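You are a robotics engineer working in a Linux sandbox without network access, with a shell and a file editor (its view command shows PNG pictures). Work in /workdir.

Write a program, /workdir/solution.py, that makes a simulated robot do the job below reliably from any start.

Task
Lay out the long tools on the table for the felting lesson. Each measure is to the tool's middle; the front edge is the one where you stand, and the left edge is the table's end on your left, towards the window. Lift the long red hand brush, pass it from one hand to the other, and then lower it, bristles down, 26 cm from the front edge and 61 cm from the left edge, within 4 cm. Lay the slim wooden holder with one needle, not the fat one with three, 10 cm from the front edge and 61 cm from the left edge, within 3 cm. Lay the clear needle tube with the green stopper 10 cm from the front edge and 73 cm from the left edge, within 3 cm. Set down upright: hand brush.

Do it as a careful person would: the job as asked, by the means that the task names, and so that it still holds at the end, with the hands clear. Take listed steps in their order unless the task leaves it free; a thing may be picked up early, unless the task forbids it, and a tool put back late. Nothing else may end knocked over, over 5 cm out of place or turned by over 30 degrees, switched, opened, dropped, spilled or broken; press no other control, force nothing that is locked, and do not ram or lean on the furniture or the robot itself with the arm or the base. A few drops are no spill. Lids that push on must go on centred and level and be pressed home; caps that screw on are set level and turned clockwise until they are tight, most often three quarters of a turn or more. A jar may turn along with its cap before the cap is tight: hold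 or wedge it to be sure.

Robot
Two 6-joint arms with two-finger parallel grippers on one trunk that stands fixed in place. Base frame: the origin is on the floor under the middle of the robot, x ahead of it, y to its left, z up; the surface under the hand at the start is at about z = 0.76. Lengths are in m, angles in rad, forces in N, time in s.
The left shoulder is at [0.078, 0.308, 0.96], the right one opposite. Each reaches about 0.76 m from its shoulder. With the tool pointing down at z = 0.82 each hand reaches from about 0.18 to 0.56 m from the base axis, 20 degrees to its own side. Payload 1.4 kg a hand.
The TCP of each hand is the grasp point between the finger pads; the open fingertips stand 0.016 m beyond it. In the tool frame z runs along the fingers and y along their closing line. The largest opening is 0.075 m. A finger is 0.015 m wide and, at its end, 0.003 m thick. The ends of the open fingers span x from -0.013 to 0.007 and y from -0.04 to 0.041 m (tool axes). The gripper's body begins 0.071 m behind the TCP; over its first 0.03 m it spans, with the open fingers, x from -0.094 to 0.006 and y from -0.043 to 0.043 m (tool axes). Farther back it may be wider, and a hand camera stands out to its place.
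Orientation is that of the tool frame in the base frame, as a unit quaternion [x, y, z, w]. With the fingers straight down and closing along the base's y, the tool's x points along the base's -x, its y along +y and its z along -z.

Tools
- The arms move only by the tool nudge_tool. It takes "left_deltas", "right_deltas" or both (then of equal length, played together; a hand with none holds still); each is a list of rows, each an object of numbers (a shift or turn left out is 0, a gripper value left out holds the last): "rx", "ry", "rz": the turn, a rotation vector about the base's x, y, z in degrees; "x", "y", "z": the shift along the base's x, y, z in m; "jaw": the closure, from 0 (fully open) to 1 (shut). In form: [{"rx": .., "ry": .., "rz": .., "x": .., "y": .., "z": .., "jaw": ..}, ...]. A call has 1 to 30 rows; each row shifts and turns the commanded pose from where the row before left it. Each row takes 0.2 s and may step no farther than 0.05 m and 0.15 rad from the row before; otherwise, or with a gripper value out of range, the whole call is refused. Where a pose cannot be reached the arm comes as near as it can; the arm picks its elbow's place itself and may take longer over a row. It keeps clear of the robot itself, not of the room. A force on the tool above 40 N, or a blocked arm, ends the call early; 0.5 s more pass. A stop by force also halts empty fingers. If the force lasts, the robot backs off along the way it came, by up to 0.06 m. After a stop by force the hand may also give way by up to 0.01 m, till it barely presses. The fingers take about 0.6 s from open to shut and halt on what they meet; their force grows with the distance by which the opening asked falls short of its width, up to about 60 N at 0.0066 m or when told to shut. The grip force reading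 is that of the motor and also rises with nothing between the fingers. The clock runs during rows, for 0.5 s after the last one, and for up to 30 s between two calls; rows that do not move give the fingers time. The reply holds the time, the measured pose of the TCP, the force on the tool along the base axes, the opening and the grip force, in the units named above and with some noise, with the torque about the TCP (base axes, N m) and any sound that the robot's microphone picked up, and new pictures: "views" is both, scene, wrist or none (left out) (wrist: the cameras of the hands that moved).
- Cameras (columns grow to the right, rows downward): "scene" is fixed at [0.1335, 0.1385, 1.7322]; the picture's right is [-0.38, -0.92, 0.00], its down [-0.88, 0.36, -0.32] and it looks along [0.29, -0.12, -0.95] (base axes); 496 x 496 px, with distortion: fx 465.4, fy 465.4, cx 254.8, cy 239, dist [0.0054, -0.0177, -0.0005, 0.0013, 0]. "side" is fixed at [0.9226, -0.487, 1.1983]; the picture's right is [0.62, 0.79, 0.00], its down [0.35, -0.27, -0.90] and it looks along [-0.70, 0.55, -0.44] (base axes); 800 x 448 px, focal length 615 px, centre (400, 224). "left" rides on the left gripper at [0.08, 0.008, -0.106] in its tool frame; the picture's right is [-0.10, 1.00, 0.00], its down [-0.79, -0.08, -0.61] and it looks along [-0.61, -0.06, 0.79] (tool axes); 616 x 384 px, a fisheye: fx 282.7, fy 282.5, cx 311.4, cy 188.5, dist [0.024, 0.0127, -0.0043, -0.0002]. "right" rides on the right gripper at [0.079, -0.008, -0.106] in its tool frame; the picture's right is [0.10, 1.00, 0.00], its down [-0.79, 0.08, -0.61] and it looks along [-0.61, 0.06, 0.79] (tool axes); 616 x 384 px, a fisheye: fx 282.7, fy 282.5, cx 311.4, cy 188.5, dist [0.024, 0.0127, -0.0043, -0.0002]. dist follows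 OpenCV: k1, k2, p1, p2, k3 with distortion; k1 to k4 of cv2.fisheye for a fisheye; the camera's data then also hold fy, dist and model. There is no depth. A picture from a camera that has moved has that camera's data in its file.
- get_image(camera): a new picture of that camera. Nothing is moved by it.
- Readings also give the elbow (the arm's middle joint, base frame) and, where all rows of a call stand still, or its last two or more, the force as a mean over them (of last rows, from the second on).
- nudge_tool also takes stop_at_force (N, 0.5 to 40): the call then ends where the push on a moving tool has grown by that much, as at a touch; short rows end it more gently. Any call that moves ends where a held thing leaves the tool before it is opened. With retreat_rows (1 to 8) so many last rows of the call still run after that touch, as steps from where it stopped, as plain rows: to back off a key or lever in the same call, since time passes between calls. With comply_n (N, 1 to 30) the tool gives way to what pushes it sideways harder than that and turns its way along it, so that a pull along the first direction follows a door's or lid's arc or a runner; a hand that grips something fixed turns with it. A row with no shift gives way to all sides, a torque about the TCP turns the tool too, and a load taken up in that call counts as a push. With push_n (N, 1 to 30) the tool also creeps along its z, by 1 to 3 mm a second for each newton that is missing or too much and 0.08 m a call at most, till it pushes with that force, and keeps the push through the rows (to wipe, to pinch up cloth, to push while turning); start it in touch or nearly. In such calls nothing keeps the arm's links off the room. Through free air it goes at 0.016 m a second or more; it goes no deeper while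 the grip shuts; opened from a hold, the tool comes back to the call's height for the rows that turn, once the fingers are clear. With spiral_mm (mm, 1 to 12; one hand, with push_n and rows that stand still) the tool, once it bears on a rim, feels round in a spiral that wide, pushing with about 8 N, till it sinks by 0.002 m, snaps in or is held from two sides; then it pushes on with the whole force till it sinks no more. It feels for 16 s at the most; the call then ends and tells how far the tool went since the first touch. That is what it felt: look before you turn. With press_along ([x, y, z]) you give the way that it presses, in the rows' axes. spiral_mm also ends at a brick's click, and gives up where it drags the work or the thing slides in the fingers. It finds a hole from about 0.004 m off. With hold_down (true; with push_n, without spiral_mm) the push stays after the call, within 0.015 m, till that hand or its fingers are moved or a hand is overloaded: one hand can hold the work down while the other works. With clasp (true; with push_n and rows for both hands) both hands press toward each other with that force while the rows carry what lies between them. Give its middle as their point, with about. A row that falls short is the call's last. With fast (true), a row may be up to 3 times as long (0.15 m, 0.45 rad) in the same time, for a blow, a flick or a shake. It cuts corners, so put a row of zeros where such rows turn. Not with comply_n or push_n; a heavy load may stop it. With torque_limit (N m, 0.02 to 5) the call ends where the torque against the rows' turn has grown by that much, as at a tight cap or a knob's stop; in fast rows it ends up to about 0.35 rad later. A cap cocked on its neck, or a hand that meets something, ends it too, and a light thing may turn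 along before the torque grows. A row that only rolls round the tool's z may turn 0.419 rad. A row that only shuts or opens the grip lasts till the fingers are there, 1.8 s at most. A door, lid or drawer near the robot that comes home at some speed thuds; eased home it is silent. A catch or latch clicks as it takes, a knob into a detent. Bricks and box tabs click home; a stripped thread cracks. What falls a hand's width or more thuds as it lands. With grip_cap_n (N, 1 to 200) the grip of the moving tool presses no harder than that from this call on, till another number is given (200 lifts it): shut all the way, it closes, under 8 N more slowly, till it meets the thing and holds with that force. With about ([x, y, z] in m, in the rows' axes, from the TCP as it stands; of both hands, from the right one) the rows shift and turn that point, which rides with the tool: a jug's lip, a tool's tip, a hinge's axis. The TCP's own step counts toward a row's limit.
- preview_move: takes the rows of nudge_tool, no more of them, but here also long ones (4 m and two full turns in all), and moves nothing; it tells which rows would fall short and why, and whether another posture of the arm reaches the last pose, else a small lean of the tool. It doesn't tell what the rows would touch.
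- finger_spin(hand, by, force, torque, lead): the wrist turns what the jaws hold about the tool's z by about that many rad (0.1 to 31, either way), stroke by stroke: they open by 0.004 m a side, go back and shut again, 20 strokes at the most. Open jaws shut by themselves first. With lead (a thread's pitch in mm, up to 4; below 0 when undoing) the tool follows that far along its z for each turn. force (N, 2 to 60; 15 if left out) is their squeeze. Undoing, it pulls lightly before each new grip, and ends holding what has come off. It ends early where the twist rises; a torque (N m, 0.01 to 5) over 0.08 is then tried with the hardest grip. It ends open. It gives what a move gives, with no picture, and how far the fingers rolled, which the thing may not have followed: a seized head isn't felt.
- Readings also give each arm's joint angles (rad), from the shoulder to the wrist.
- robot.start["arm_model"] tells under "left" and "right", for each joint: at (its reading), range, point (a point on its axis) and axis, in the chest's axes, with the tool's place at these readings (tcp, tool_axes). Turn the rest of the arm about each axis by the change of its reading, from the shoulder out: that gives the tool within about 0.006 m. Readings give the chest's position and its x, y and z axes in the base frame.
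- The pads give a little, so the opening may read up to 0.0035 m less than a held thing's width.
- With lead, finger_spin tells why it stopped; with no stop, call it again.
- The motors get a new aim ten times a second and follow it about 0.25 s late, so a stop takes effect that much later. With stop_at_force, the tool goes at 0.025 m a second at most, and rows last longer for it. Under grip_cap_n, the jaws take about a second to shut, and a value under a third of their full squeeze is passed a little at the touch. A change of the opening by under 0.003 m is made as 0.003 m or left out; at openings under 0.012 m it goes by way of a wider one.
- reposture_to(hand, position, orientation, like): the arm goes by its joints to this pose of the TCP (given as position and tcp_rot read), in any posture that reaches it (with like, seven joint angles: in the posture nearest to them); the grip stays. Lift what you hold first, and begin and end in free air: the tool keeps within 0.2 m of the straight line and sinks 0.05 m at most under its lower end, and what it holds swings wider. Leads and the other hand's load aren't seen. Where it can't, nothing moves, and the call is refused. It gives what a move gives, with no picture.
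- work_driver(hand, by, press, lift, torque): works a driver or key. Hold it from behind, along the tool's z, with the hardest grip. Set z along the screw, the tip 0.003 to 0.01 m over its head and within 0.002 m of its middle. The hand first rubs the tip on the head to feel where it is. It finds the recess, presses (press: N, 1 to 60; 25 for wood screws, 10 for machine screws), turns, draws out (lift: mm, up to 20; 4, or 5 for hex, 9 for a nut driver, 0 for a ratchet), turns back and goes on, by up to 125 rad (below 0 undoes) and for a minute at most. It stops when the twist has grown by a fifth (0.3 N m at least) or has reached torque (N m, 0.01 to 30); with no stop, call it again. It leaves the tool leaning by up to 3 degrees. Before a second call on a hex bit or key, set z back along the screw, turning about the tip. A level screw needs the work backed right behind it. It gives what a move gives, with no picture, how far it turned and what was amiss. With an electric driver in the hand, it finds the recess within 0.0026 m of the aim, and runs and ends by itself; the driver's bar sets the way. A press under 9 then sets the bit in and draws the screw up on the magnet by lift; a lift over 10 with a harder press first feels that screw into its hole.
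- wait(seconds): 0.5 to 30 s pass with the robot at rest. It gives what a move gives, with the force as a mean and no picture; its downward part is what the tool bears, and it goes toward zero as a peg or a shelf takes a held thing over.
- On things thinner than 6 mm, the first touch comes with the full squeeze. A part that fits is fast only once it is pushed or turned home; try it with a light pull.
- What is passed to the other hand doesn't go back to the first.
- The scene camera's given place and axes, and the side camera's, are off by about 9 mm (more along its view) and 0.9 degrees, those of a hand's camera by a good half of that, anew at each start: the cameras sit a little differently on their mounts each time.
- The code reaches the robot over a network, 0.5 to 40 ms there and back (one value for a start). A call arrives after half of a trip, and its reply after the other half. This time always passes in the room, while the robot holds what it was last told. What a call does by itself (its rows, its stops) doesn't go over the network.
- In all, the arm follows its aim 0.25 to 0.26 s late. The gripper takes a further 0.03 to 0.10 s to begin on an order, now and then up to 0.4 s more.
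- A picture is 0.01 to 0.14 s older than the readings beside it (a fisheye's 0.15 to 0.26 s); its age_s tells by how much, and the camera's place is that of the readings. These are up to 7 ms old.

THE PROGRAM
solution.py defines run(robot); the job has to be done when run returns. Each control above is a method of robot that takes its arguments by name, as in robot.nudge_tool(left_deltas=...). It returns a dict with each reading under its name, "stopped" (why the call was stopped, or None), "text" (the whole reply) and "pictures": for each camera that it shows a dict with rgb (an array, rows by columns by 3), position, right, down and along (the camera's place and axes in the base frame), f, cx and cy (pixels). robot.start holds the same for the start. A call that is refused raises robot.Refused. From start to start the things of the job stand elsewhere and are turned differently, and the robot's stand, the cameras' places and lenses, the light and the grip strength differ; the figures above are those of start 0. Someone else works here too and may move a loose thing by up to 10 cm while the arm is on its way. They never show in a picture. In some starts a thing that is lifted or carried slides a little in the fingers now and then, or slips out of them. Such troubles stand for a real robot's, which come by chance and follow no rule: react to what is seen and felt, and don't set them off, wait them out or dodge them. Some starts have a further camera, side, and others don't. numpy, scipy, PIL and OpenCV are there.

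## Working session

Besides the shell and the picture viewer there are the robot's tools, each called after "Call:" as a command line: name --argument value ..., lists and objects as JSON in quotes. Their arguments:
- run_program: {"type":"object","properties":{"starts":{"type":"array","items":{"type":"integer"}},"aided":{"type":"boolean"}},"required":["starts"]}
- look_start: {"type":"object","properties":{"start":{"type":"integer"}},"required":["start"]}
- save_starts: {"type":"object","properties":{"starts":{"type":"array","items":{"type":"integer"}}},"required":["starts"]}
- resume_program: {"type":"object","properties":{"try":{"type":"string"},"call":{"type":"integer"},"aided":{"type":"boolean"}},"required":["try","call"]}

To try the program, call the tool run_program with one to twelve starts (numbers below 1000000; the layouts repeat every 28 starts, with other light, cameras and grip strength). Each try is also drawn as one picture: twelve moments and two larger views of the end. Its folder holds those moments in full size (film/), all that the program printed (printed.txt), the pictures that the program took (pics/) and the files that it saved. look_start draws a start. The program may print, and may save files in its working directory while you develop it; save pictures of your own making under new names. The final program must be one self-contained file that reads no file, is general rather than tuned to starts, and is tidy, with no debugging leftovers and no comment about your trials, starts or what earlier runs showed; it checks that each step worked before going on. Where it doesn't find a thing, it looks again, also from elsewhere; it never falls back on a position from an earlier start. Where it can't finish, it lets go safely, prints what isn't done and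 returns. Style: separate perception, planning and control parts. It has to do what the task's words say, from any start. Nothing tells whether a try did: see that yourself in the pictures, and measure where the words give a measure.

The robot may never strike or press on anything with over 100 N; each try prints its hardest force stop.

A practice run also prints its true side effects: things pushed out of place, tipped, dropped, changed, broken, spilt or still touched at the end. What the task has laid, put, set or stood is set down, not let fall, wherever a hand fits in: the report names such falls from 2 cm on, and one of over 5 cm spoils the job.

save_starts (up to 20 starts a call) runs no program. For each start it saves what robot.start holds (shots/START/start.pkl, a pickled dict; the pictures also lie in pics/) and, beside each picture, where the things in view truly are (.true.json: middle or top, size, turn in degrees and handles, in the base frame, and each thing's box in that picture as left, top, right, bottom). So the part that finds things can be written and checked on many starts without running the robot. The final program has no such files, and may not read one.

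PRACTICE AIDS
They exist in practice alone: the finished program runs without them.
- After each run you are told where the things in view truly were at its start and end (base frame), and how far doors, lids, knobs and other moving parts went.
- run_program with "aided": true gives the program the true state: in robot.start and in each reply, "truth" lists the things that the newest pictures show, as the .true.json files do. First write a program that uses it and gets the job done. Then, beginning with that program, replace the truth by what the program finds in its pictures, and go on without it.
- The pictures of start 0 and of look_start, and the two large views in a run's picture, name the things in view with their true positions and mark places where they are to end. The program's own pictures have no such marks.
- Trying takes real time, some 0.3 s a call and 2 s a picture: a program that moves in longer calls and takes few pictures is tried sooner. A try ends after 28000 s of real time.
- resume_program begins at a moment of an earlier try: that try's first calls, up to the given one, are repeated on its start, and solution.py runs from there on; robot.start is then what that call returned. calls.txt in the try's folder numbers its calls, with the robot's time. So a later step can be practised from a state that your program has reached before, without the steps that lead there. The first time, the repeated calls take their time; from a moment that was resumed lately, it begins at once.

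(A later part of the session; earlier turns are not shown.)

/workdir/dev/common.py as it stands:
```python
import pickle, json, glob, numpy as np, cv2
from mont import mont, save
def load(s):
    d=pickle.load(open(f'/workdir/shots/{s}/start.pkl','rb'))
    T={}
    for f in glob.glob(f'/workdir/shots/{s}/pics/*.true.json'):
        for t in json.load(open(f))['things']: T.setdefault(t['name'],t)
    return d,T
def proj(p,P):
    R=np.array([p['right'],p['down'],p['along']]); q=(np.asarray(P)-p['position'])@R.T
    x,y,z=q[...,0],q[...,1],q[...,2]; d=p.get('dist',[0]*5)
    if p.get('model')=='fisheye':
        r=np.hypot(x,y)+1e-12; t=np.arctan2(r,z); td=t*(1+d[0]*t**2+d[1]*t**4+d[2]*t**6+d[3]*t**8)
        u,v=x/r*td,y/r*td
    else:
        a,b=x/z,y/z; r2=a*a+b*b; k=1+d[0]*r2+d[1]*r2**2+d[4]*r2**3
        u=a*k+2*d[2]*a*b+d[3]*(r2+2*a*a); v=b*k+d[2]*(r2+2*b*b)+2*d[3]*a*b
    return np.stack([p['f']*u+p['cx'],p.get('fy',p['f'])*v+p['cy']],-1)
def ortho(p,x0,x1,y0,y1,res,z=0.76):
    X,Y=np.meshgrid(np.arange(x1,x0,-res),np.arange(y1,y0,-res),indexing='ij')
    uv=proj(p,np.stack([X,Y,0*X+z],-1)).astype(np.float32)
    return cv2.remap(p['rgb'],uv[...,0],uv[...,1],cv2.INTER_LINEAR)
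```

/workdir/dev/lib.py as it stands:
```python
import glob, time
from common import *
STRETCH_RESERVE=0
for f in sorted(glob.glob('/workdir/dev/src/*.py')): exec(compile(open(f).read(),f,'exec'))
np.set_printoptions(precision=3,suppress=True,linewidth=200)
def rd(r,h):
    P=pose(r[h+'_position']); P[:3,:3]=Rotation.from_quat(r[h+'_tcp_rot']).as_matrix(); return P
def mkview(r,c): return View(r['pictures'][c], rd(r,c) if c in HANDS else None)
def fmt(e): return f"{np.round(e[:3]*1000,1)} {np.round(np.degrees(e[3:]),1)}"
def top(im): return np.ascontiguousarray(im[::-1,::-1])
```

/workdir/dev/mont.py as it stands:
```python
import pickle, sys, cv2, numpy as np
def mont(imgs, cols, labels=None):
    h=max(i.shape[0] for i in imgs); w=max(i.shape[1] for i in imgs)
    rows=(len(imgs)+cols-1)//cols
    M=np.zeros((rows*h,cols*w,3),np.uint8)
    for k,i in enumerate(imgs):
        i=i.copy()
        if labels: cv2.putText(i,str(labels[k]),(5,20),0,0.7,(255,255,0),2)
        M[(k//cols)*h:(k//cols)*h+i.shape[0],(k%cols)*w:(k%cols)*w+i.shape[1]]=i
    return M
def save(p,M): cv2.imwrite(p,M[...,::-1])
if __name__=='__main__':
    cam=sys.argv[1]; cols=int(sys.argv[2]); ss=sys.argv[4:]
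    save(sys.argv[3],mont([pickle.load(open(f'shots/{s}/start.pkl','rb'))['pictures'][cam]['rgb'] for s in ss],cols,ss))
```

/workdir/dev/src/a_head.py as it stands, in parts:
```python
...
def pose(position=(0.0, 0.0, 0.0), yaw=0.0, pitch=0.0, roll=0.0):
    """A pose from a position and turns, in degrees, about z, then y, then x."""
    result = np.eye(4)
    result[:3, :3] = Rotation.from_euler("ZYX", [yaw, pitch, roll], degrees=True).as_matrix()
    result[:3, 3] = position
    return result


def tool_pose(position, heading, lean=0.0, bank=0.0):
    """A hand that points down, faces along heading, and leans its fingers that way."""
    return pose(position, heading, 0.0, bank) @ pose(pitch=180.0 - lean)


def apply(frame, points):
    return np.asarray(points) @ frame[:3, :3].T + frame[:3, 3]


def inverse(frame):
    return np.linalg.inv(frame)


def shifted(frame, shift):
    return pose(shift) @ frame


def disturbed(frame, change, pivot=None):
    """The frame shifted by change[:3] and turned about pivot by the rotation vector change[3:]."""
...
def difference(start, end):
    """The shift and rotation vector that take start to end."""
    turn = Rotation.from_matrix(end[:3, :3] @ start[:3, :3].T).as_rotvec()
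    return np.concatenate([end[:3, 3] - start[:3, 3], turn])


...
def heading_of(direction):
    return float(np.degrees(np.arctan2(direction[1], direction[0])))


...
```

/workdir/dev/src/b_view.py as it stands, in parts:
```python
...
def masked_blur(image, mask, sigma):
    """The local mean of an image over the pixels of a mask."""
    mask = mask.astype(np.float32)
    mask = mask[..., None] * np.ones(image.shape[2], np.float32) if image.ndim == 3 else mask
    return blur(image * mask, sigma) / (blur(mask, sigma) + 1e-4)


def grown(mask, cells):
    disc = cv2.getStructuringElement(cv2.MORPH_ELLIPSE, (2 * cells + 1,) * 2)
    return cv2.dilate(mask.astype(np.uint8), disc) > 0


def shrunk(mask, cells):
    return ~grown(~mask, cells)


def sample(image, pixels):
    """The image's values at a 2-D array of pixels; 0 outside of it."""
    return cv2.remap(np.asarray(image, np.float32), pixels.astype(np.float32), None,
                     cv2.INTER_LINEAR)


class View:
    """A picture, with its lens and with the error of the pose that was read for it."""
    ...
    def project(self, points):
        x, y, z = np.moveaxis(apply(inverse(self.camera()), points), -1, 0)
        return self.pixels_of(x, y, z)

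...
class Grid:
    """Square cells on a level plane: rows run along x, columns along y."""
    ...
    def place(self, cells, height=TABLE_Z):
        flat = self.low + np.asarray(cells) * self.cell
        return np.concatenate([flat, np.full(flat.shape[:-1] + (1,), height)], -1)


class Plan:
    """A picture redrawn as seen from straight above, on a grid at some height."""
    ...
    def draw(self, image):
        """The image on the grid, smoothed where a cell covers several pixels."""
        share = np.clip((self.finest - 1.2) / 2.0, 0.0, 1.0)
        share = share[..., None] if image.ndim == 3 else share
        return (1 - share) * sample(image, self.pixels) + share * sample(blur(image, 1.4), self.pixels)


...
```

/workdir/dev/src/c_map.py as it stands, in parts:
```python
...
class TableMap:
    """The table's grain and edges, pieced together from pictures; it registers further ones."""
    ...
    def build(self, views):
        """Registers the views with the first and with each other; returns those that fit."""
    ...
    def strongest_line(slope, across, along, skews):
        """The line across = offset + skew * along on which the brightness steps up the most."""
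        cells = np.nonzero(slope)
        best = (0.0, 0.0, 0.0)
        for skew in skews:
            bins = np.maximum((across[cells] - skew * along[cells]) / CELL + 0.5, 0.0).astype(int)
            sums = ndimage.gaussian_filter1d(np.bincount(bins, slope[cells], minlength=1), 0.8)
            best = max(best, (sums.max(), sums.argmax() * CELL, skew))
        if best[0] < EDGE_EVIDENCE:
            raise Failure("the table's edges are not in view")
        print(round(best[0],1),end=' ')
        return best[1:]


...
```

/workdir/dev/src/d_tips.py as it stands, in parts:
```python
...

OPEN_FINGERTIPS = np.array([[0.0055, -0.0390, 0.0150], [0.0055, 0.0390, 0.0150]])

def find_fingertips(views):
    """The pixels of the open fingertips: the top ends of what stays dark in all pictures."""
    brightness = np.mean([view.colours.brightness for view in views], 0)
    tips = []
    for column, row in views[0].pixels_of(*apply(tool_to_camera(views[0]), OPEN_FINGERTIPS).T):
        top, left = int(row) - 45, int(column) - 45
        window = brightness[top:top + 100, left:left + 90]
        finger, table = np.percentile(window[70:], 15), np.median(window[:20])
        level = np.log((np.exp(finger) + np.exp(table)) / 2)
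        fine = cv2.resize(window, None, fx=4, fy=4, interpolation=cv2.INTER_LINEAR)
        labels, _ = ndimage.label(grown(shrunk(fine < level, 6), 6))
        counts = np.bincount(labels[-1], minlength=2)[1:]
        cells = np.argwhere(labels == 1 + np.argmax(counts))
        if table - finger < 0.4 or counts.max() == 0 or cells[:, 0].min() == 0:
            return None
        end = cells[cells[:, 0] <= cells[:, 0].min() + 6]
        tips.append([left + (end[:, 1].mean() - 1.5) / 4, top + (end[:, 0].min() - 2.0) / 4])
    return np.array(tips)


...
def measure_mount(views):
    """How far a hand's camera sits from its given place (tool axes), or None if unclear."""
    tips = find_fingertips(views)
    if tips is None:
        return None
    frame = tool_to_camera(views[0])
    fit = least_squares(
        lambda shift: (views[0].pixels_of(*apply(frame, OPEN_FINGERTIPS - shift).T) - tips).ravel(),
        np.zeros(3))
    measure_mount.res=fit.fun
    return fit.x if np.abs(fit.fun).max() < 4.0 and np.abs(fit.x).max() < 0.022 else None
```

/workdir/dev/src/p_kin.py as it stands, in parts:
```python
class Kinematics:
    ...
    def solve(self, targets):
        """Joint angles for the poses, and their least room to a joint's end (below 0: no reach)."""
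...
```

View /workdir/dev/m1.png

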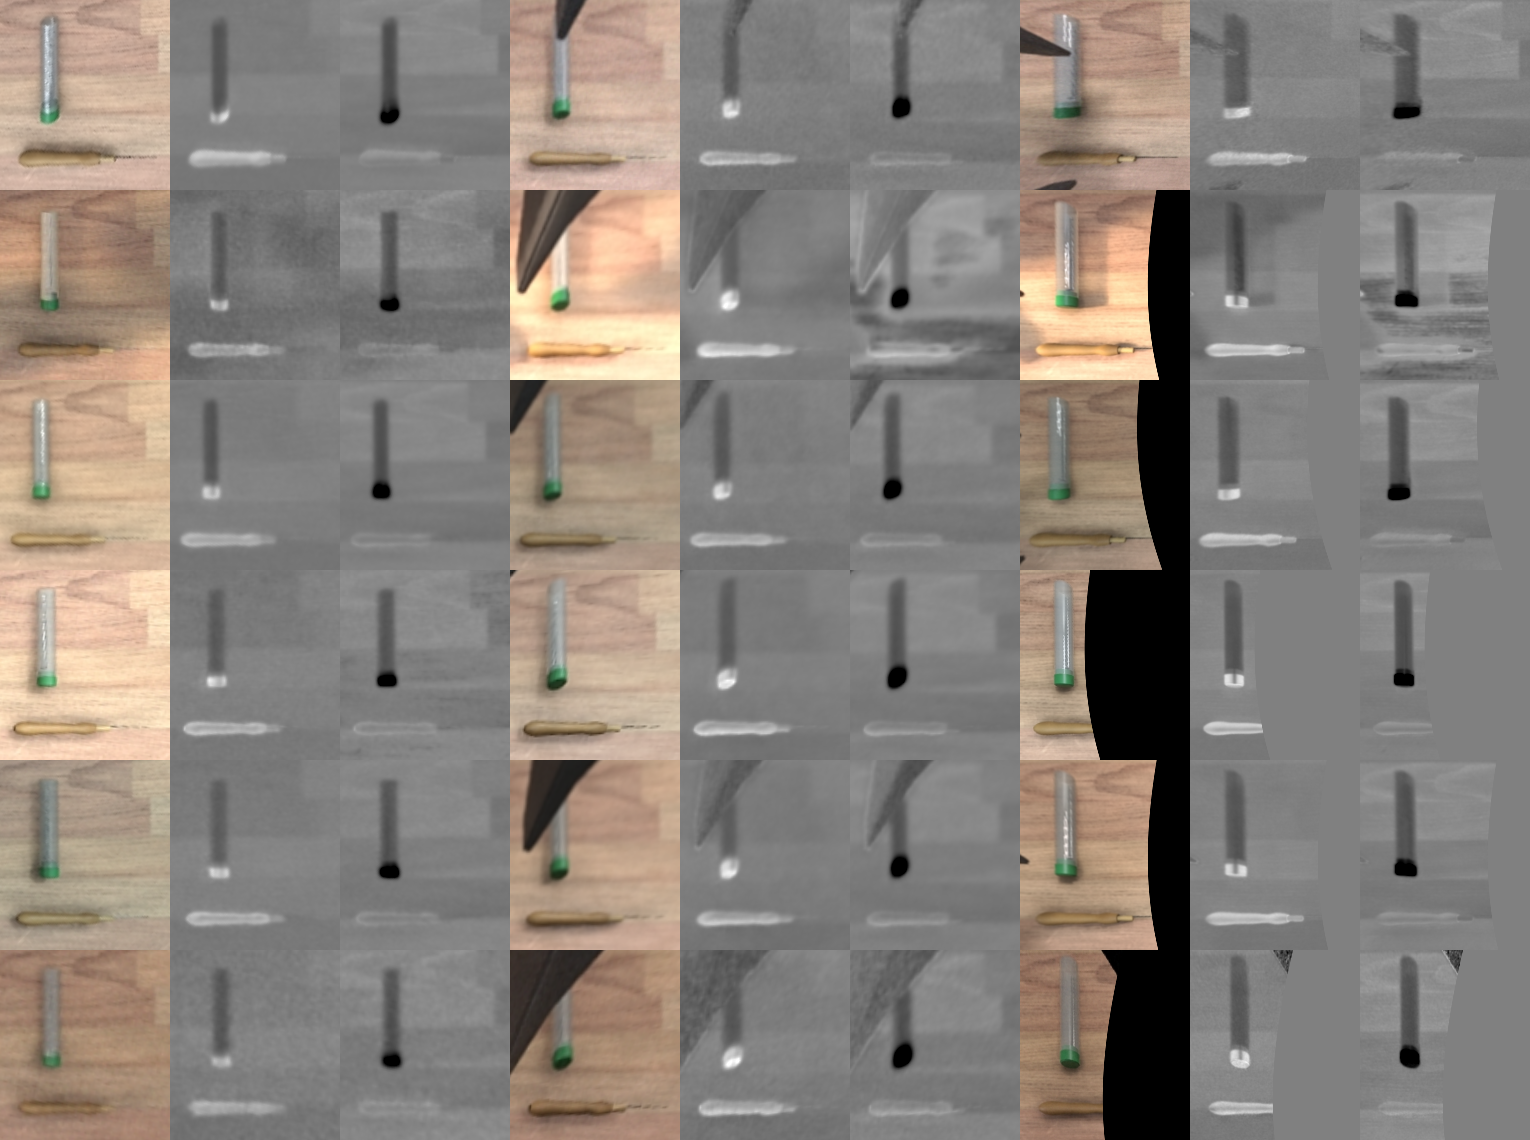

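```bash
cd /workdir
cat > solution.py <<'E'
import sys; sys.path.insert(0,'/workdir/dev')
from lib import *
def run(robot):
    last=robot.start
    cmd={h:rd(last,h) for h in HANDS}
    def rows(a,b,n):
        d=difference(a,b)/n; r=np.degrees(d[3:]); return [dict(x=d[0],y=d[1],z=d[2],rx=r[0],ry=r[1],rz=r[2])]*n
    def go(t,views='none',step=0.03,**kw):
        nonlocal last
        n=max(max(int(np.ceil(gap(cmd[h],P)[0]/step)),int(np.ceil(gap(cmd[h],P)[1]/7)),1) for h,P in t.items())
        last=robot.nudge_tool(views=views,**{h+'_deltas':rows(cmd[h],P,n)+[{'x':0}]*2 for h,P in t.items()},**kw)
        for h in t: cmd[h]=t[h]; print(h,fmt(difference(cmd[h],rd(last,h))),last[h+'_wrist_force'],last['stopped'],last['time'])
    go({'left':tool_pose((0.45,0.15,0.95),-90,25),'right':tool_pose((0.45,-0.15,0.95),90,25)})
    for x in (0.41,0.51):
      for ll,lr in ((15,15),(25,25),(30,30),(35,35),(20,35),(40,40)):
        for sep in np.arange(0.20,0.03,-0.02):
            r=robot.preview_move(left_deltas=rows(cmd['left'],tool_pose((x,0.05+sep/2,0.93),-90,ll),4),right_deltas=rows(cmd['right'],tool_pose((x,0.05-sep/2,0.93),90,lr),4))
            if 'fall short' in r['text'] and 'row' in r['text'] and 'short by' in r['text']: print(x,ll,lr,round(sep,3),r['text'][:150]); break
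        else: print(x,ll,lr,'all ok',r['text'])
    go({'left':tool_pose((0.45,0.07,0.95),-90,30),'right':tool_pose((0.45,-0.07,0.95),90,30)},views='both')
    robot.get_image(camera='side')
    go({'left':tool_pose((0.3,0.4,1.0),0,5),'right':tool_pose((0.38,-0.1,0.85),0,20)})
    print('small steps')
    for d in [(0,0,-.002)]*3+[(0,0,.002)]*4+[(0,.002,0)]*3+[(0,-.002,0)]*4:
        go({'right':shifted(cmd['right'],d)})
    for jaw in (0.5,1,0.5):
        last=robot.nudge_tool(right_deltas=[{'jaw':jaw}],views='none'); print(jaw,last['right_width'],last['right_finger_force'],last['time'])
    print('touch')
    go({'right':tool_pose((0.38,-0.1,0.80),0,20)})
    go({'right':tool_pose((0.38,-0.1,0.76),0,20)},stop_at_force=10,step=0.005); print(last['text'])
    last=robot.nudge_tool(right_deltas=[{'x':0}]*2,views='none'); print(last['right_position'],last['right_wrist_force'])
    for k in range(4):
        last=robot.nudge_tool(right_deltas=[{'z':-0.002},{'x':0},{'x':0}],views='none'); print(last['right_position'],last['right_mean force'])
    last=robot.nudge_tool(right_deltas=[{'z':0.01}]*5+[{'x':0}]*2,views='none'); print(last['right_position'],last['right_wrist_force'])
E
```

```text
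(no output)
```

Call:
run_program --starts '[3]' --aided true

```text
start 3: the program ran to its end; ended at 39 s after 116 calls; force stops 0; side effects: none; picture: runs/005_start3/film.png
truly, at the start (base frame, m): hand brush middle [0.372, 0.111, 0.799], turned 69.0 degrees; craft table top [0.73, -0.05, 0.76], turned -90.0 degrees; slim wooden needle holder middle [0.33, -0.16, 0.766], turned 0.0 degrees; spare needle tube middle [0.426, -0.151, 0.769], turned -90.0 degrees; needle tube stopper middle [0.38, -0.151, 0.769], turned -90.0 degrees; needle peg middle [0.329, -0.204, 0.766], turned 0.0 degrees; short felting needle middle [0.33, -0.225, 0.766], turned 0.0 degrees; spare felting needle middle [0.428, -0.149, 0.764], turned -90.0 degrees; spare felting needle middle [0.428, -0.151, 0.765], turned -89.0 degrees; punch cap middle [0.589, -0.177, 0.775], turned -85.0 degrees; wooden holder handle middle [0.613, -0.149, 0.773], turned -90.0 degrees; clear needle guard middle [0.618, 0.005, 0.786], slid to -0.0 (shut 0.0, open 0.022); guard lock collar middle [0.626, -0.005, 0.786], turned to -0.0 degrees (shut 0.0, open 60.0); wooden three-needle holder middle [0.645, -0.149, 0.773], turned -90.0 degrees; seven-needle felting punch middle [0.644, -0.031, 0.786], turned 36.0 degrees; white foam block middle [0.627, -0.303, 0.77]
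truly, at the end (base frame, m): hand brush middle [0.372, 0.111, 0.799], turned 69.0 degrees; craft table top [0.73, -0.05, 0.76], turned -90.0 degrees; slim wooden needle holder middle [0.33, -0.16, 0.766], turned 0.0 degrees; spare needle tube middle [0.426, -0.151, 0.769], turned -90.0 degrees; needle tube stopper middle [0.38, -0.151, 0.769], turned -90.0 degrees; spare felting needle middle [0.428, -0.149, 0.764], turned -90.0 degrees; spare felting needle middle [0.428, -0.151, 0.765], turned -89.0 degrees; needle peg middle [0.329, -0.204, 0.766], turned 0.0 degrees; short felting needle middle [0.33, -0.225, 0.766], turned 0.0 degrees; punch cap middle [0.589, -0.177, 0.775], turned -85.0 degrees; wooden holder handle middle [0.613, -0.149, 0.773], turned -90.0 degrees; clear needle guard middle [0.618, 0.005, 0.786], slid to -0.0 (shut 0.0, open 0.022); guard lock collar middle [0.626, -0.005, 0.786], turned to -0.0 degrees (shut 0.0, open 60.0); wooden three-needle holder middle [0.645, -0.149, 0.773], turned -90.0 degrees; seven-needle felting punch middle [0.644, -0.031, 0.786], turned 36.0 degrees; leather thumb guard middle [0.659, -0.186, 0.764]
truly, parts that move: clear needle guard slides from 0 (shut) to 22 (open) mm: -0 at the start, -0 to -0 on the way, -0 at the end; guard lock collar turns from 0 (shut) to 60 (open) degrees: -0 at the start, -0 to -0 on the way, -0 at the end
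0. ] [-4.9, 2.9, -2.2] None 5.7
right [-2.1 -1.9  2.3] [-0.2 -0.1 -0. ] [-3.2, -1.1, 0.7] None 5.7
left [ 0.5 -0.2  1. ] [-0.2 -0.2 -0.4] [0.5, 0.5, -1.5] None 9.4
right [3.1 1.5 5.6] [ 0.8 -0.7  0.1] [-0.2, 0.0, 2.3] None 9.4
small steps
right [1.5 1.7 6.2] [ 0.7 -0.5  0. ] [0.4, -0.5, 2.1] None 10.6
right [1.2 1.6 6.1] [ 0.6 -0.4 -0. ] [0.9, 0.1, 2.0] None 11.7
right [0.9 1.9 5.7] [ 0.6 -0.4  0.1] [-1.0, 0.0, 0.9] None 12.8
right [1.  1.8 3.7] [ 0.6 -0.4  0.1] [-1.8, -1.1, 0.2] None 13.9
right [0.1 1.3 1.9] [ 0.5 -0.1  0.1] [-1.7, -1.6, -0.7] None 15.0
right [-0.7  0.8 -0.2] [ 0.2 -0.  -0.1] [-0.2, -0.6, -0.5] None 16.1
right [-1.8 -0.1 -2.3] [0.1 0.3 0. ] [-1.3, -0.8, -1.3] None 17.2
right [-1.8 -0.4 -1.3] [0.1 0.2 0. ] [-2.1, -1.8, -1.0] None 18.4
right [0.  1.  1.7] [ 0.5 -0.2  0.1] [-2.3, -2.5, 0.1] None 19.5
right [-0.1  0.7  2.7] [ 0.5 -0.3  0.1] [-2.2, -3.2, 0.5] None 20.6
right [0.2 2.2 2.7] [ 0.5 -0.3 -0. ] [-1.0, -2.0, 0.2] None 21.7
right [0.8 3.1 2.8] [ 0.5 -0.3 -0.1] [-0.3, -0.1, -0.7] None 22.8
right [0.3 3.2 1.7] [ 0.2 -0.1 -0.1] [0.9, 2.6, 0.3] None 23.9
right [-0.4  3.1  0.4] [ 0.2  0.1 -0.2] [1.7, 2.0, 0.1] None 25.1
0.5 0.0379 0.1 26.0
1 0.0 39.6 26.9
0.5 0.0379 0.0 27.8
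touch
right [1.8 2.8 6.1] [ 0.5 -0.4 -0.1] [-0.3, 0.4, 2.4] None 29.1
right [ 1.3  3.4 17.6] [ 0.5 -0.4 -0. ] [-2.4, -0.6, 8.6] None 31.8
time: 31.8
left_position: [0.3007, 0.3998, 1.0013]
left_tcp_rot: [0.002, 0.999, -0.002, 0.046]
left_wrist_force: [0.5, 0.0, 0.2]
left_mean force: [0.25, -0.46, -0.46]
left_moment: [-0.03, -0.04, -0.02]
left_width: 0.0749
left_finger_force: 0.0
left_joint angles: [-0.358, 0.037, 0.0, 1.691, 1.328, 1.534, -0.36]
left_elbow: [0.088, 0.3099, 1.2241]
right_position: [0.3813, -0.0966, 0.7776]
right_tcp_rot: [0.001, 0.984, 0.004, 0.177]
right_wrist_force: [-2.4, -0.6, 8.6]
right_mean force: [-2.64, -1.35, 10.44]
right_moment: [0.09, 0.13, 0.01]
right_width: 0.0379
right_finger_force: 0.0
right_joint angles: [0.586, 0.536, 0.0, 2.002, 0.298, 1.759, 0.559]
right_elbow: [0.1889, -0.2141, 1.1869]
right joints allow a turn about the tool's z of: [1.396, -2.793]
chest position: [0.0001, 0.0001, 0.9598]
chest axes: [[1.0, 0.0, 0.0002], [0.0, 1.0, 0.0], [-0.0002, 0.0, 1.0]]
[0.3813, -0.0966, 0.7776] [-1.9, -1.4, 10.0]
[0.3814, -0.0967, 0.7775] [-3.19, -1.43, 11.57]
[0.3814, -0.0968, 0.7774] [-3.48, -1.98, 12.6]
[0.3815, -0.0968, 0.7772] [-4.17, -2.04, 14.11]
[0.3815, -0.0968, 0.7771] [-4.72, -2.66, 15.21]
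[0.3758, -0.1006, 0.7988] [0.1, 0.7, -1.2]
```

```bash
cd /workdir; d=$(ls -dt runs/* | head -1); cut -c1-220 $d/printed.txt | grep -v 'chest\|elbow\|joint \|^left_'; ls $d/pics | grep side
```

```text
left [-2.   0.   2.7] [ 0.4 -0.   0.3] [-4.8, 1.7, -2.4] None 3.8
right [-1.3  0.6  1.2] [-0.1 -0.4 -0. ] [-5.6, -0.6, -1.7] None 3.8
0.41 15 15 0.1 left hand would fall short: row 4 (row 4: the arm would meet the other arm; short by 0.014 m and 0.035 rad; another posture of the arm reaches the las
0.41 25 25 0.06 left hand would fall short: row 4 (row 4: the arm would meet the other arm; short by 0.01 m and 0.0 rad; another posture of the arm reaches the last p
0.41 30 30 0.04 left hand would fall short: row 4 (row 4: the arm would meet the other arm; short by 0.011 m and 0.017 rad; another posture of the arm reaches the las
0.41 35 35 all ok every row is in reach
0.41 20 35 0.06 left hand would fall short: row 4 (row 4: the arm would meet the other arm; short by 0.006 m and 0.0 rad; another posture of the arm reaches the last 
0.41 40 40 all ok every row is in reach
0.51 35 35 0.04 right hand would fall short: row 4 (row 4: the arm can't take that pose from this posture; short by 0.008 m and 0.0 rad; no clear posture reaches the 
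0.51 20 35 0.04 left hand would fall short: row 4 (row 4: the arm would meet the other arm; short by 0.01 m and 0.017 rad; another posture of the arm reaches the last
0.51 40 40 all ok every row is in reach
left [-1.8  3.6  0.4] [ 0.6  0.1 -0. ] [-4.9, 2.9, -2.2] None 5.7
right [-2.1 -1.9  2.3] [-0.2 -0.1 -0. ] [-3.2, -1.1, 0.7] None 5.7
left [ 0.5 -0.2  1. ] [-0.2 -0.2 -0.4] [0.5, 0.5, -1.5] None 9.4
right [3.1 1.5 5.6] [ 0.8 -0.7  0.1] [-0.2, 0.0, 2.3] None 9.4
small steps
right [1.5 1.7 6.2] [ 0.7 -0.5  0. ] [0.4, -0.5, 2.1] None 10.6
right [1.2 1.6 6.1] [ 0.6 -0.4 -0. ] [0.9, 0.1, 2.0] None 11.7
right [0.9 1.9 5.7] [ 0.6 -0.4  0.1] [-1.0, 0.0, 0.9] None 12.8
right [1.  1.8 3.7] [ 0.6 -0.4  0.1] [-1.8, -1.1, 0.2] None 13.9
right [0.1 1.3 1.9] [ 0.5 -0.1  0.1] [-1.7, -1.6, -0.7] None 15.0
right [-0.7  0.8 -0.2] [ 0.2 -0.  -0.1] [-0.2, -0.6, -0.5] None 16.1
right [-1.8 -0.1 -2.3] [0.1 0.3 0. ] [-1.3, -0.8, -1.3] None 17.2
right [-1.8 -0.4 -1.3] [0.1 0.2 0. ] [-2.1, -1.8, -1.0] None 18.4
right [0.  1.  1.7] [ 0.5 -0.2  0.1] [-2.3, -2.5, 0.1] None 19.5
right [-0.1  0.7  2.7] [ 0.5 -0.3  0.1] [-2.2, -3.2, 0.5] None 20.6
right [0.2 2.2 2.7] [ 0.5 -0.3 -0. ] [-1.0, -2.0, 0.2] None 21.7
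right [0.8 3.1 2.8] [ 0.5 -0.3 -0.1] [-0.3, -0.1, -0.7] None 22.8
right [0.3 3.2 1.7] [ 0.2 -0.1 -0.1] [0.9, 2.6, 0.3] None 23.9
right [-0.4  3.1  0.4] [ 0.2  0.1 -0.2] [1.7, 2.0, 0.1] None 25.1
0.5 0.0379 0.1 26.0
1 0.0 39.6 26.9
0.5 0.0379 0.0 27.8
touch
right [1.8 2.8 6.1] [ 0.5 -0.4 -0.1] [-0.3, 0.4, 2.4] None 29.1
right [ 1.3  3.4 17.6] [ 0.5 -0.4 -0. ] [-2.4, -0.6, 8.6] None 31.8
time: 31.8
right_position: [0.3813, -0.0966, 0.7776]
right_tcp_rot: [0.001, 0.984, 0.004, 0.177]
right_wrist_force: [-2.4, -0.6, 8.6]
right_mean force: [-2.64, -1.35, 10.44]
right_moment: [0.09, 0.13, 0.01]
right_width: 0.0379
right_finger_force: 0.0
right joints allow a turn about the tool's z of: [1.396, -2.793]
[0.3813, -0.0966, 0.7776] [-1.9, -1.4, 10.0]
[0.3814, -0.0967, 0.7775] [-3.19, -1.43, 11.57]
[0.3814, -0.0968, 0.7774] [-3.48, -1.98, 12.6]
[0.3815, -0.0968, 0.7772] [-4.17, -2.04, 14.11]
[0.3815, -0.0968, 0.7771] [-4.72, -2.66, 15.21]
[0.3758, -0.1006, 0.7988] [0.1, 0.7, -1.2]
000_side.json
000_side.png
090_side.json
090_side.png
```

```bash
cd /workdir
cd dev; python3 - <<'E'
s=open('src/d_tips.py').read()
s=s.replace("[[0.0055, -0.0390, 0.0150], [0.0055, 0.0390, 0.0150]]","[[0.0068, -0.039, 0.015], [0.0068, 0.039, 0.015]]")
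s=s.replace("np.mean([view.colours.brightness for view in views], 0)","np.percentile([view.colours.brightness for view in views], 70, axis=0)")
s=s.replace("    measure_mount.res=fit.fun\n","")
open('src/d_tips.py','w').write(s)
s=open('src/c_map.py').read()
s=s.replace("        print(round(best[0],1),end=' ')\n","")
open('src/c_map.py','w').write(s)
E
cat > src/e_tools.py <<'E'
# The brush's frame: x towards the head, z up from the bristles' tips, the origin at its middle.
BRUSH_SPINE = np.column_stack([np.linspace(-0.13, 0.135, 19), np.zeros(19),
                               np.interp(np.linspace(-0.13, 0.135, 19), [-0.14, 0.02], [0.067, 0.053])])
STANDING_DOUBT = np.array([0.05, 0.05, 0.002, *np.radians([1.0, 1.0, 20.0])])
FALLEN_DOUBT = np.array([0.05, 0.05, 0.006, *np.radians([8.0, 5.0, 20.0])])
HELD_DOUBT = np.array([0.015, 0.004, 0.008, *np.radians([4.0, 8.0, 3.0])])
BRUSH_RESTS = (pose(), pose((0.0, 0.052, 0.018), roll=90.0), pose((0.0, -0.052, 0.018), roll=-90.0),
               pose((0.0, 0.0, 0.069), pitch=4.0, roll=180.0))


def rounded_box(offsets, half_sizes, radius):
    excess = np.stack([np.abs(o) - h + radius for o, h in zip(offsets, half_sizes)], -1)
    return np.linalg.norm(np.maximum(excess, 0.0), axis=-1) + np.minimum(excess.max(-1), 0.0) - radius


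def brush_distance(points):
    """The signed distance of points, in the brush's frame, from its red head and handle."""
    x, y, z = np.moveaxis(points, -1, 0)
    head = rounded_box((x - 0.062, y, z - 0.052),
                       (0.080, np.interp(x, [0.095, 0.142], [0.0175, 0.0132]), 0.0065), 0.003)
    share = np.clip(-x / 0.139, 0.0, 1.0)
    handle = rounded_box((x + 0.069, y, z - 0.058 - 0.0095 * share),
                         (0.070, 0.0117 - 0.0018 * share, 0.0102 - 0.0022 * share), 0.008)
    return np.minimum(head, handle)


def is_upright(brush):
    return brush[2, 2] > np.cos(np.radians(15.0))


class BrushFinder:
    """Fits the brush's shape to the red outlines in views of one moment."""

    def __init__(self, views):
        self.views = views
        origins, rays, free = [np.zeros((0, 3))], [np.zeros((0, 3))], [np.zeros(0, bool)]
        for view in views:
            pixels, against_wood = self.outline(view.colours)
            if len(pixels):
                every = max(1, len(pixels) // 160)
                camera = view.camera()
                rays.append(view.rays(pixels[::every]) @ camera[:3, :3].T)
                origins.append(np.tile(camera[:3, 3], (len(rays[-1]), 1)))
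                free.append(against_wood[::every])
        self.origins, self.rays, self.free = map(np.concatenate, (origins, rays, free))

    @staticmethod
    def outline(colours):
        """The red areas' border pixels, and which of them are not the border of something in front."""
        red = ndimage.binary_fill_holes(grown(shrunk(colours.red, 1), 1))
        beyond = ((colours.brightness > -0.7) & (colours.redness + colours.yellowness > -0.25)
                  & colours.inside & ~red)
        beyond[:4], beyond[-4:], beyond[:, :4], beyond[:, -4:] = False, False, False, False
        pixels, free = [], []
        for axis, way in itertools.product((0, 1), (1, -1)):
            border = red & ~np.roll(red, way, axis)
            pixels.append((np.argwhere(border) - 0.5 * way * np.eye(2)[axis])[:, ::-1])
            free.append(np.roll(beyond, 3 * way, axis)[border])
        return np.concatenate(pixels), np.concatenate(free)

    def grazing_points(self, brush):
        """The point of each outline ray that lies deepest in the brush, or nearest to it."""
        to_brush = inverse(brush)
        origins, rays = apply(to_brush, self.origins), self.rays @ to_brush[:3, :3].T
        offsets = BRUSH_SPINE - origins[:, None]
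        reaches = np.einsum("nki,ni->nk", offsets, rays)
        nearest = np.argmin((offsets ** 2).sum(-1) - reaches ** 2, axis=1)
        span = 0.03 / np.maximum(np.hypot(rays[:, 1], rays[:, 2]), 0.25)
        index = np.arange(len(rays))
        reaches = reaches[index, nearest][:, None] + span[:, None] * np.linspace(-1.0, 1.0, 21)
        points = origins[:, None] + reaches[..., None] * rays[:, None]
        return apply(brush, points[index, np.argmin(brush_distance(points), axis=1)])

    def misses(self, brush, points):
        distances = brush_distance(apply(inverse(brush), points))
        return np.where(self.free, distances, np.maximum(distances, 0.0))

    def fit(self, guess, doubt, axes, pivot):
        """The pose near the guess that fits best; doubt holds along the given axes, about pivot."""
        def moved(scaled):
            return disturbed(guess, ((scaled * doubt).reshape(2, 3) @ axes.T).ravel(), pivot)

        scaled = np.zeros(6)
        for scale in (0.02, 0.012, 0.008, 0.005, 0.004, 0.003, 0.002, 0.002, 0.0015, 0.0015):
            points = self.grazing_points(moved(scaled))
            now = self.misses(moved(scaled), points)
            rates = np.stack([self.misses(moved(scaled + 0.01 * unit), points) - now
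                              for unit in np.eye(6)], 1) / 0.01
            weights = 0.15 / scale ** 2 / (1.0 + (now / scale) ** 2) ** 2
            normal = rates.T @ (weights[:, None] * rates) + np.eye(6)
            scaled -= np.linalg.solve(normal, rates.T @ (weights * now) + scaled)
        return moved(scaled)

    def score(self, brush):
        """How many outline points the pose explains; 0 if the pictures contradict it."""
        misses = self.misses(brush, self.grazing_points(brush))
        fits = np.exp(-(misses / 0.003) ** 2)
        spine = apply(brush, BRUSH_SPINE)[None]
        on_wood = np.mean([sample(view.colours.wood, view.project(spine)) for view in self.views])
        sound = (fits.sum() > 0.6 * (np.abs(misses) < 0.025).sum() and on_wood < 0.12
                 and fits[self.free].sum() > 25)
        return fits.sum() if sound else 0.0

    def guesses(self):
        """Level poses along the longest red patch of each view."""
        grid = Grid((0.12, -0.7), (0.85, 0.9), 0.004)
        for view, height in itertools.product(self.views, (0.055, 0.018)):
            points = grid.points(TABLE_Z + height)
            red = sample(view.colours.red, view.project(points)) > 0.5
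            labels, count = ndimage.label(grown(red, 4))
            patches = [principal_axis(points[red & (labels == label)][:, :2])
                       for label in range(1, count + 1) if (red & (labels == label)).sum() > 40]
            if patches:
                middle, way, length = max(patches, key=lambda patch: patch[2])
                slack = max(0.28 - length, 0.0) / 2
                for slide, turn, rest in itertools.product(
                        (-slack, 0.0, slack) if slack > 0.02 else (0.0,), (0.0, 180.0),
                        BRUSH_RESTS[:1] if height > 0.05 else BRUSH_RESTS[1:]):
                    yield pose((*(middle + slide * way), TABLE_Z), heading_of(way) + turn) @ rest

    def on_table(self, last=None):
        """The pose of the brush at rest on the table, or None."""
        if self.free.sum() < 25:
            return None
        best, best_score = None, 0.0
        for guess in itertools.chain([] if last is None else [last], self.guesses()):
            standing = is_upright(guess)
            level = pose(yaw=heading_of(guess[:, 0]))
            guess = pose((*guess[:2, 3], TABLE_Z)) @ level if standing else guess
            brush = self.fit(guess, STANDING_DOUBT if standing else FALLEN_DOUBT, level[:3, :3],
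                             apply(guess, (0.0, 0.0, 0.052)))
            score = self.score(brush) * (1.0 if standing else 0.93)
            if score > best_score * 1.02:
                best, best_score = brush, score
        return best

    def in_hand(self, expected, grip_point):
        """The pose of the brush that is held at a point, or None."""
        if self.free.sum() < 25:
            return None
        fits = [self.fit(expected @ pose((slide, 0.0, 0.0)), HELD_DOUBT, expected[:3, :3], grip_point)
                for slide in (0.0, -0.025, 0.025)]
        scores = np.array([self.score(brush) for brush in fits]) * (1.03, 1.0, 1.0)
        return fits[np.argmax(scores)] if scores.max() > 0.0 else None


def principal_axis(points):
    """The middle, direction and length of a long patch of points."""
    way = np.linalg.svd(points - points.mean(0), full_matrices=False)[2][0]
    along = (points - points.mean(0)) @ way
    return points.mean(0) + way * (along.max() + along.min()) / 2, way, np.ptp(along)


class RodFinder:
    """Finds the thin tools that lie on the table by how their colour differs from the wood's."""

    def __init__(self, view, table, height):
        self.view, self.grid, self.height = view, table.grid, TABLE_Z + height
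        self.plan = Plan(view, self.grid, self.height)
        self.usable = self.plan.seen & table.on_table & (self.plan.sharpness > 0.25)
        self.wood = self.usable & (sample(view.colours.wood, self.plan.pixels) > 0.5)
        self.usable &= sample(view.colours.dark | view.colours.red, self.plan.pixels) < 0.2
        yellowness = self.plan.draw(view.colours.yellowness)
        wood_level = masked_blur(yellowness, self.wood, 16.0)
        self.yellow = (yellowness - wood_level) * self.usable

    def patches(self, mask, areas):
        """The cells of each patch whose area is in a range."""
        labels, _ = ndimage.label(mask)
        for label, box in enumerate(ndimage.find_objects(labels), 1):
            cells = np.argwhere(labels[box] == label) + [box[0].start, box[1].start]
            if areas[0] < len(cells) * CELL ** 2 < areas[1]:
                yield cells

    def strip(self, image, frame, alongs, acrosses):
        """An image's values on a lattice in a tool's frame."""
        along, across = np.meshgrid(alongs, acrosses, indexing="ij")
        points = apply(frame, np.stack([along, across, 0.0 * along], -1))
        return sample(image, ((points[..., :2] - self.grid.low) / CELL)[..., ::-1])

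    def sighting(self, frame):
        row, column = np.round((frame[:2, 3] - self.grid.low) / CELL).astype(int)
        return frame, ndimage.map_coordinates(self.plan.sharpness, [[row], [column]], order=0)[0]

    def holders(self):
        """Sightings (pose, sharpness) of a slim wooden handle, with x towards its needle."""
        for cells in self.patches(self.yellow > 0.12, (0.0004, 0.003)):
            points = self.grid.place(cells)[:, :2]
            middle, way, length = principal_axis(points)
            along = (points - middle) @ way
            if (along < -0.3 * length).sum() < (along > 0.3 * length).sum():
                way, along = -way, -along
            frame = pose((*(middle + way * (0.049 - length / 2)), self.height), heading_of(way))
            eye = apply(inverse(frame), self.view.camera()[:3, 3])
            slant = eye[2] / np.hypot(eye[1], eye[2])
            width = slant * len(cells) * CELL ** 2 / length
            flanks = self.strip(self.wood | ~self.usable, frame, np.linspace(-0.04, 0.03, 15),
                                np.array([-1.0, 1.0]) * (0.010 / slant + 0.008))
            whole = self.strip(self.usable, frame, [-0.055, 0.05], [0.0]).min() > 0.5
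            if 0.072 < length < 0.118 and 0.006 < width < 0.016 and flanks.mean() > 0.6 and whole:
                yield self.sighting(frame)

    def tubes(self):
        """Sightings (pose, sharpness) of a grey tube, with x away from its green stopper."""
        green = (sample(self.view.colours.green, self.plan.pixels) > 0.5) & self.plan.seen
        alongs, acrosses = np.linspace(0.018, 0.082, 17), np.linspace(-0.02, 0.02, 21)
        core = np.where(np.abs(acrosses) < 0.007, 1 / 7, np.where(np.abs(acrosses) > 0.015, -1 / 6, 0.0))
        for cells in self.patches(grown(green, 1), (0.00008, 0.0012)):
            stopper = self.grid.place(cells, self.height).mean(0)
            frames = [pose(stopper, yaw) for yaw in range(0, 360, 4)]
            contrasts = [np.clip(-self.strip(self.yellow, frame, alongs, acrosses), -0.05, 0.15) @ core
                         for frame in frames]
            best = int(np.argmax(np.mean(contrasts, 1)))
            frame, clear = frames[best], contrasts[best] > 0.04
            on_wood = self.strip(self.wood, frame, alongs[clear], [-0.02, 0.02]) if clear.sum() > 8 else 0
            if np.mean(on_wood) > 0.5:
                grey = np.maximum(-self.strip(self.yellow, frame, alongs[clear], acrosses) - 0.04, 1e-6)
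                centres = grey @ acrosses / grey.sum(1)
                slope, offset = np.polyfit([0.0, 0.0, *alongs[clear]], [0.0, 0.0, *centres], 1)
                yield self.sighting(frame @ pose((0.0, offset, 0.0), np.degrees(np.arctan(slope)))
                                    @ pose((0.042, 0.0, 0.0)))

E
cat > t12.py <<'E'
from lib import *
import sys
R=[r for r in pickle.load(open('reg.pkl','rb')) if r[0][0]=='shot'][:int(sys.argv[1])]+pickle.load(open('reg2.pkl','rb'))
EH=[];ET=[];EB=[];miss={'h':[],'t':[]}
for key,T,C,true,vs in R:
    if gap(C,true)[0]>0.02: continue
    F=C@inverse(true); M=TableMap(); ins=apply(inverse(C),M.grid.points()); M.on_table=(ins[...,0]>0.002)&(ins[...,1]<-0.002)
    b=T['hand brush']; B=F@pose((*b['centre'][:2],0.76),b['yaw'])
    H=F@pose(T['slim wooden needle holder']['centre'],-90); U=F@pose(T['spare needle tube']['centre'],0)
    V=[]
    for k,(cam,Pc,pic,rt,e) in enumerate(vs):
        v=View(pic,rt); v.error=e; V.append(v)
        for nm,S,G,E in (('h',list(RodFinder(v,M,0.006).holders()),H,EH),('t',list(RodFinder(v,M,0.009).tubes()),U,ET)):
            if not S and cam!='left': miss[nm].append((key[1],k))
            for f,sh in S:
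                d=difference(G,f); E.append(np.r_[d[:2]*1000,np.degrees(d[5])])
                if gap(G,f)[0]>0.02 or gap(G,f)[1]>8: print('BAD',nm,key,k,cam,fmt(d),sh)
    t=time.time()
    for sub in ([V[:3],V[:1]] if key[0]=='shot' else [V[:1],V[1:3],V[9:10]]):
        f=BrushFinder(sub).on_table()
        if f is None: print('no brush',key,len(sub)); continue
        d=difference(B,f); EB.append(np.r_[d[:3]*1000,np.degrees(d[3:])])
        if gap(B,f)[0]>0.012 or gap(B,f)[1]>4: print('BAD brush',key,len(sub),fmt(d))
print(time.time()-t)
for E in (EH,ET,EB): print(len(E),np.median(E,0),np.std(E,0))
print(miss)
E
time python3 t12.py 40
```

```text
BAD h ('shot', 17) 0 scene [470.2 125.1   0. ] [  0.   0. -14.] 0.4686612
BAD h ('shot', 21) 0 scene [ -0.1 -21.1   0. ] [ 0.  0. -0.] 0.48893973
BAD h ('shot', 21) 1 right [ -0.6 -21.1   0. ] [ 0.   0.  -0.2] 0.6338104
no brush ('run', 15) 1
1.3078360557556152
90 [-0.834 -6.497 -0.162] [49.371 14.802  1.483]
109 [-5.957  2.612  0.329] [1.546 5.091 0.914]
83 [-0.803  1.    -0.09   0.034  0.01  -0.023] [1.675 3.668 0.39  0.171 0.129 0.347]
{'h': [(0, 0), (2, 1), (8, 0), (9, 0), (11, 0), (12, 1), (18, 1), (20, 0), (22, 0), (23, 0), (28, 0), (29, 0), (32, 1), (35, 0), (3, 4), (3, 8), (3, 12), (6, 8), (6, 12), (15, 4), (15, 8), (15, 12), (22, 8), (22, 10), (22, 12), (24, 8), (24, 12), (11, 0), (11, 6), (11, 8), (11, 10)], 't': [(9, 0), (21, 1), (28, 0), (3, 8), (6, 6), (6, 8), (15, 8), (15, 12), (22, 6), (22, 8), (24, 6), (24, 8), (11, 6), (11, 8)]}
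real	1m35.193s
user	1m35.628s
sys	0m2.288s
```

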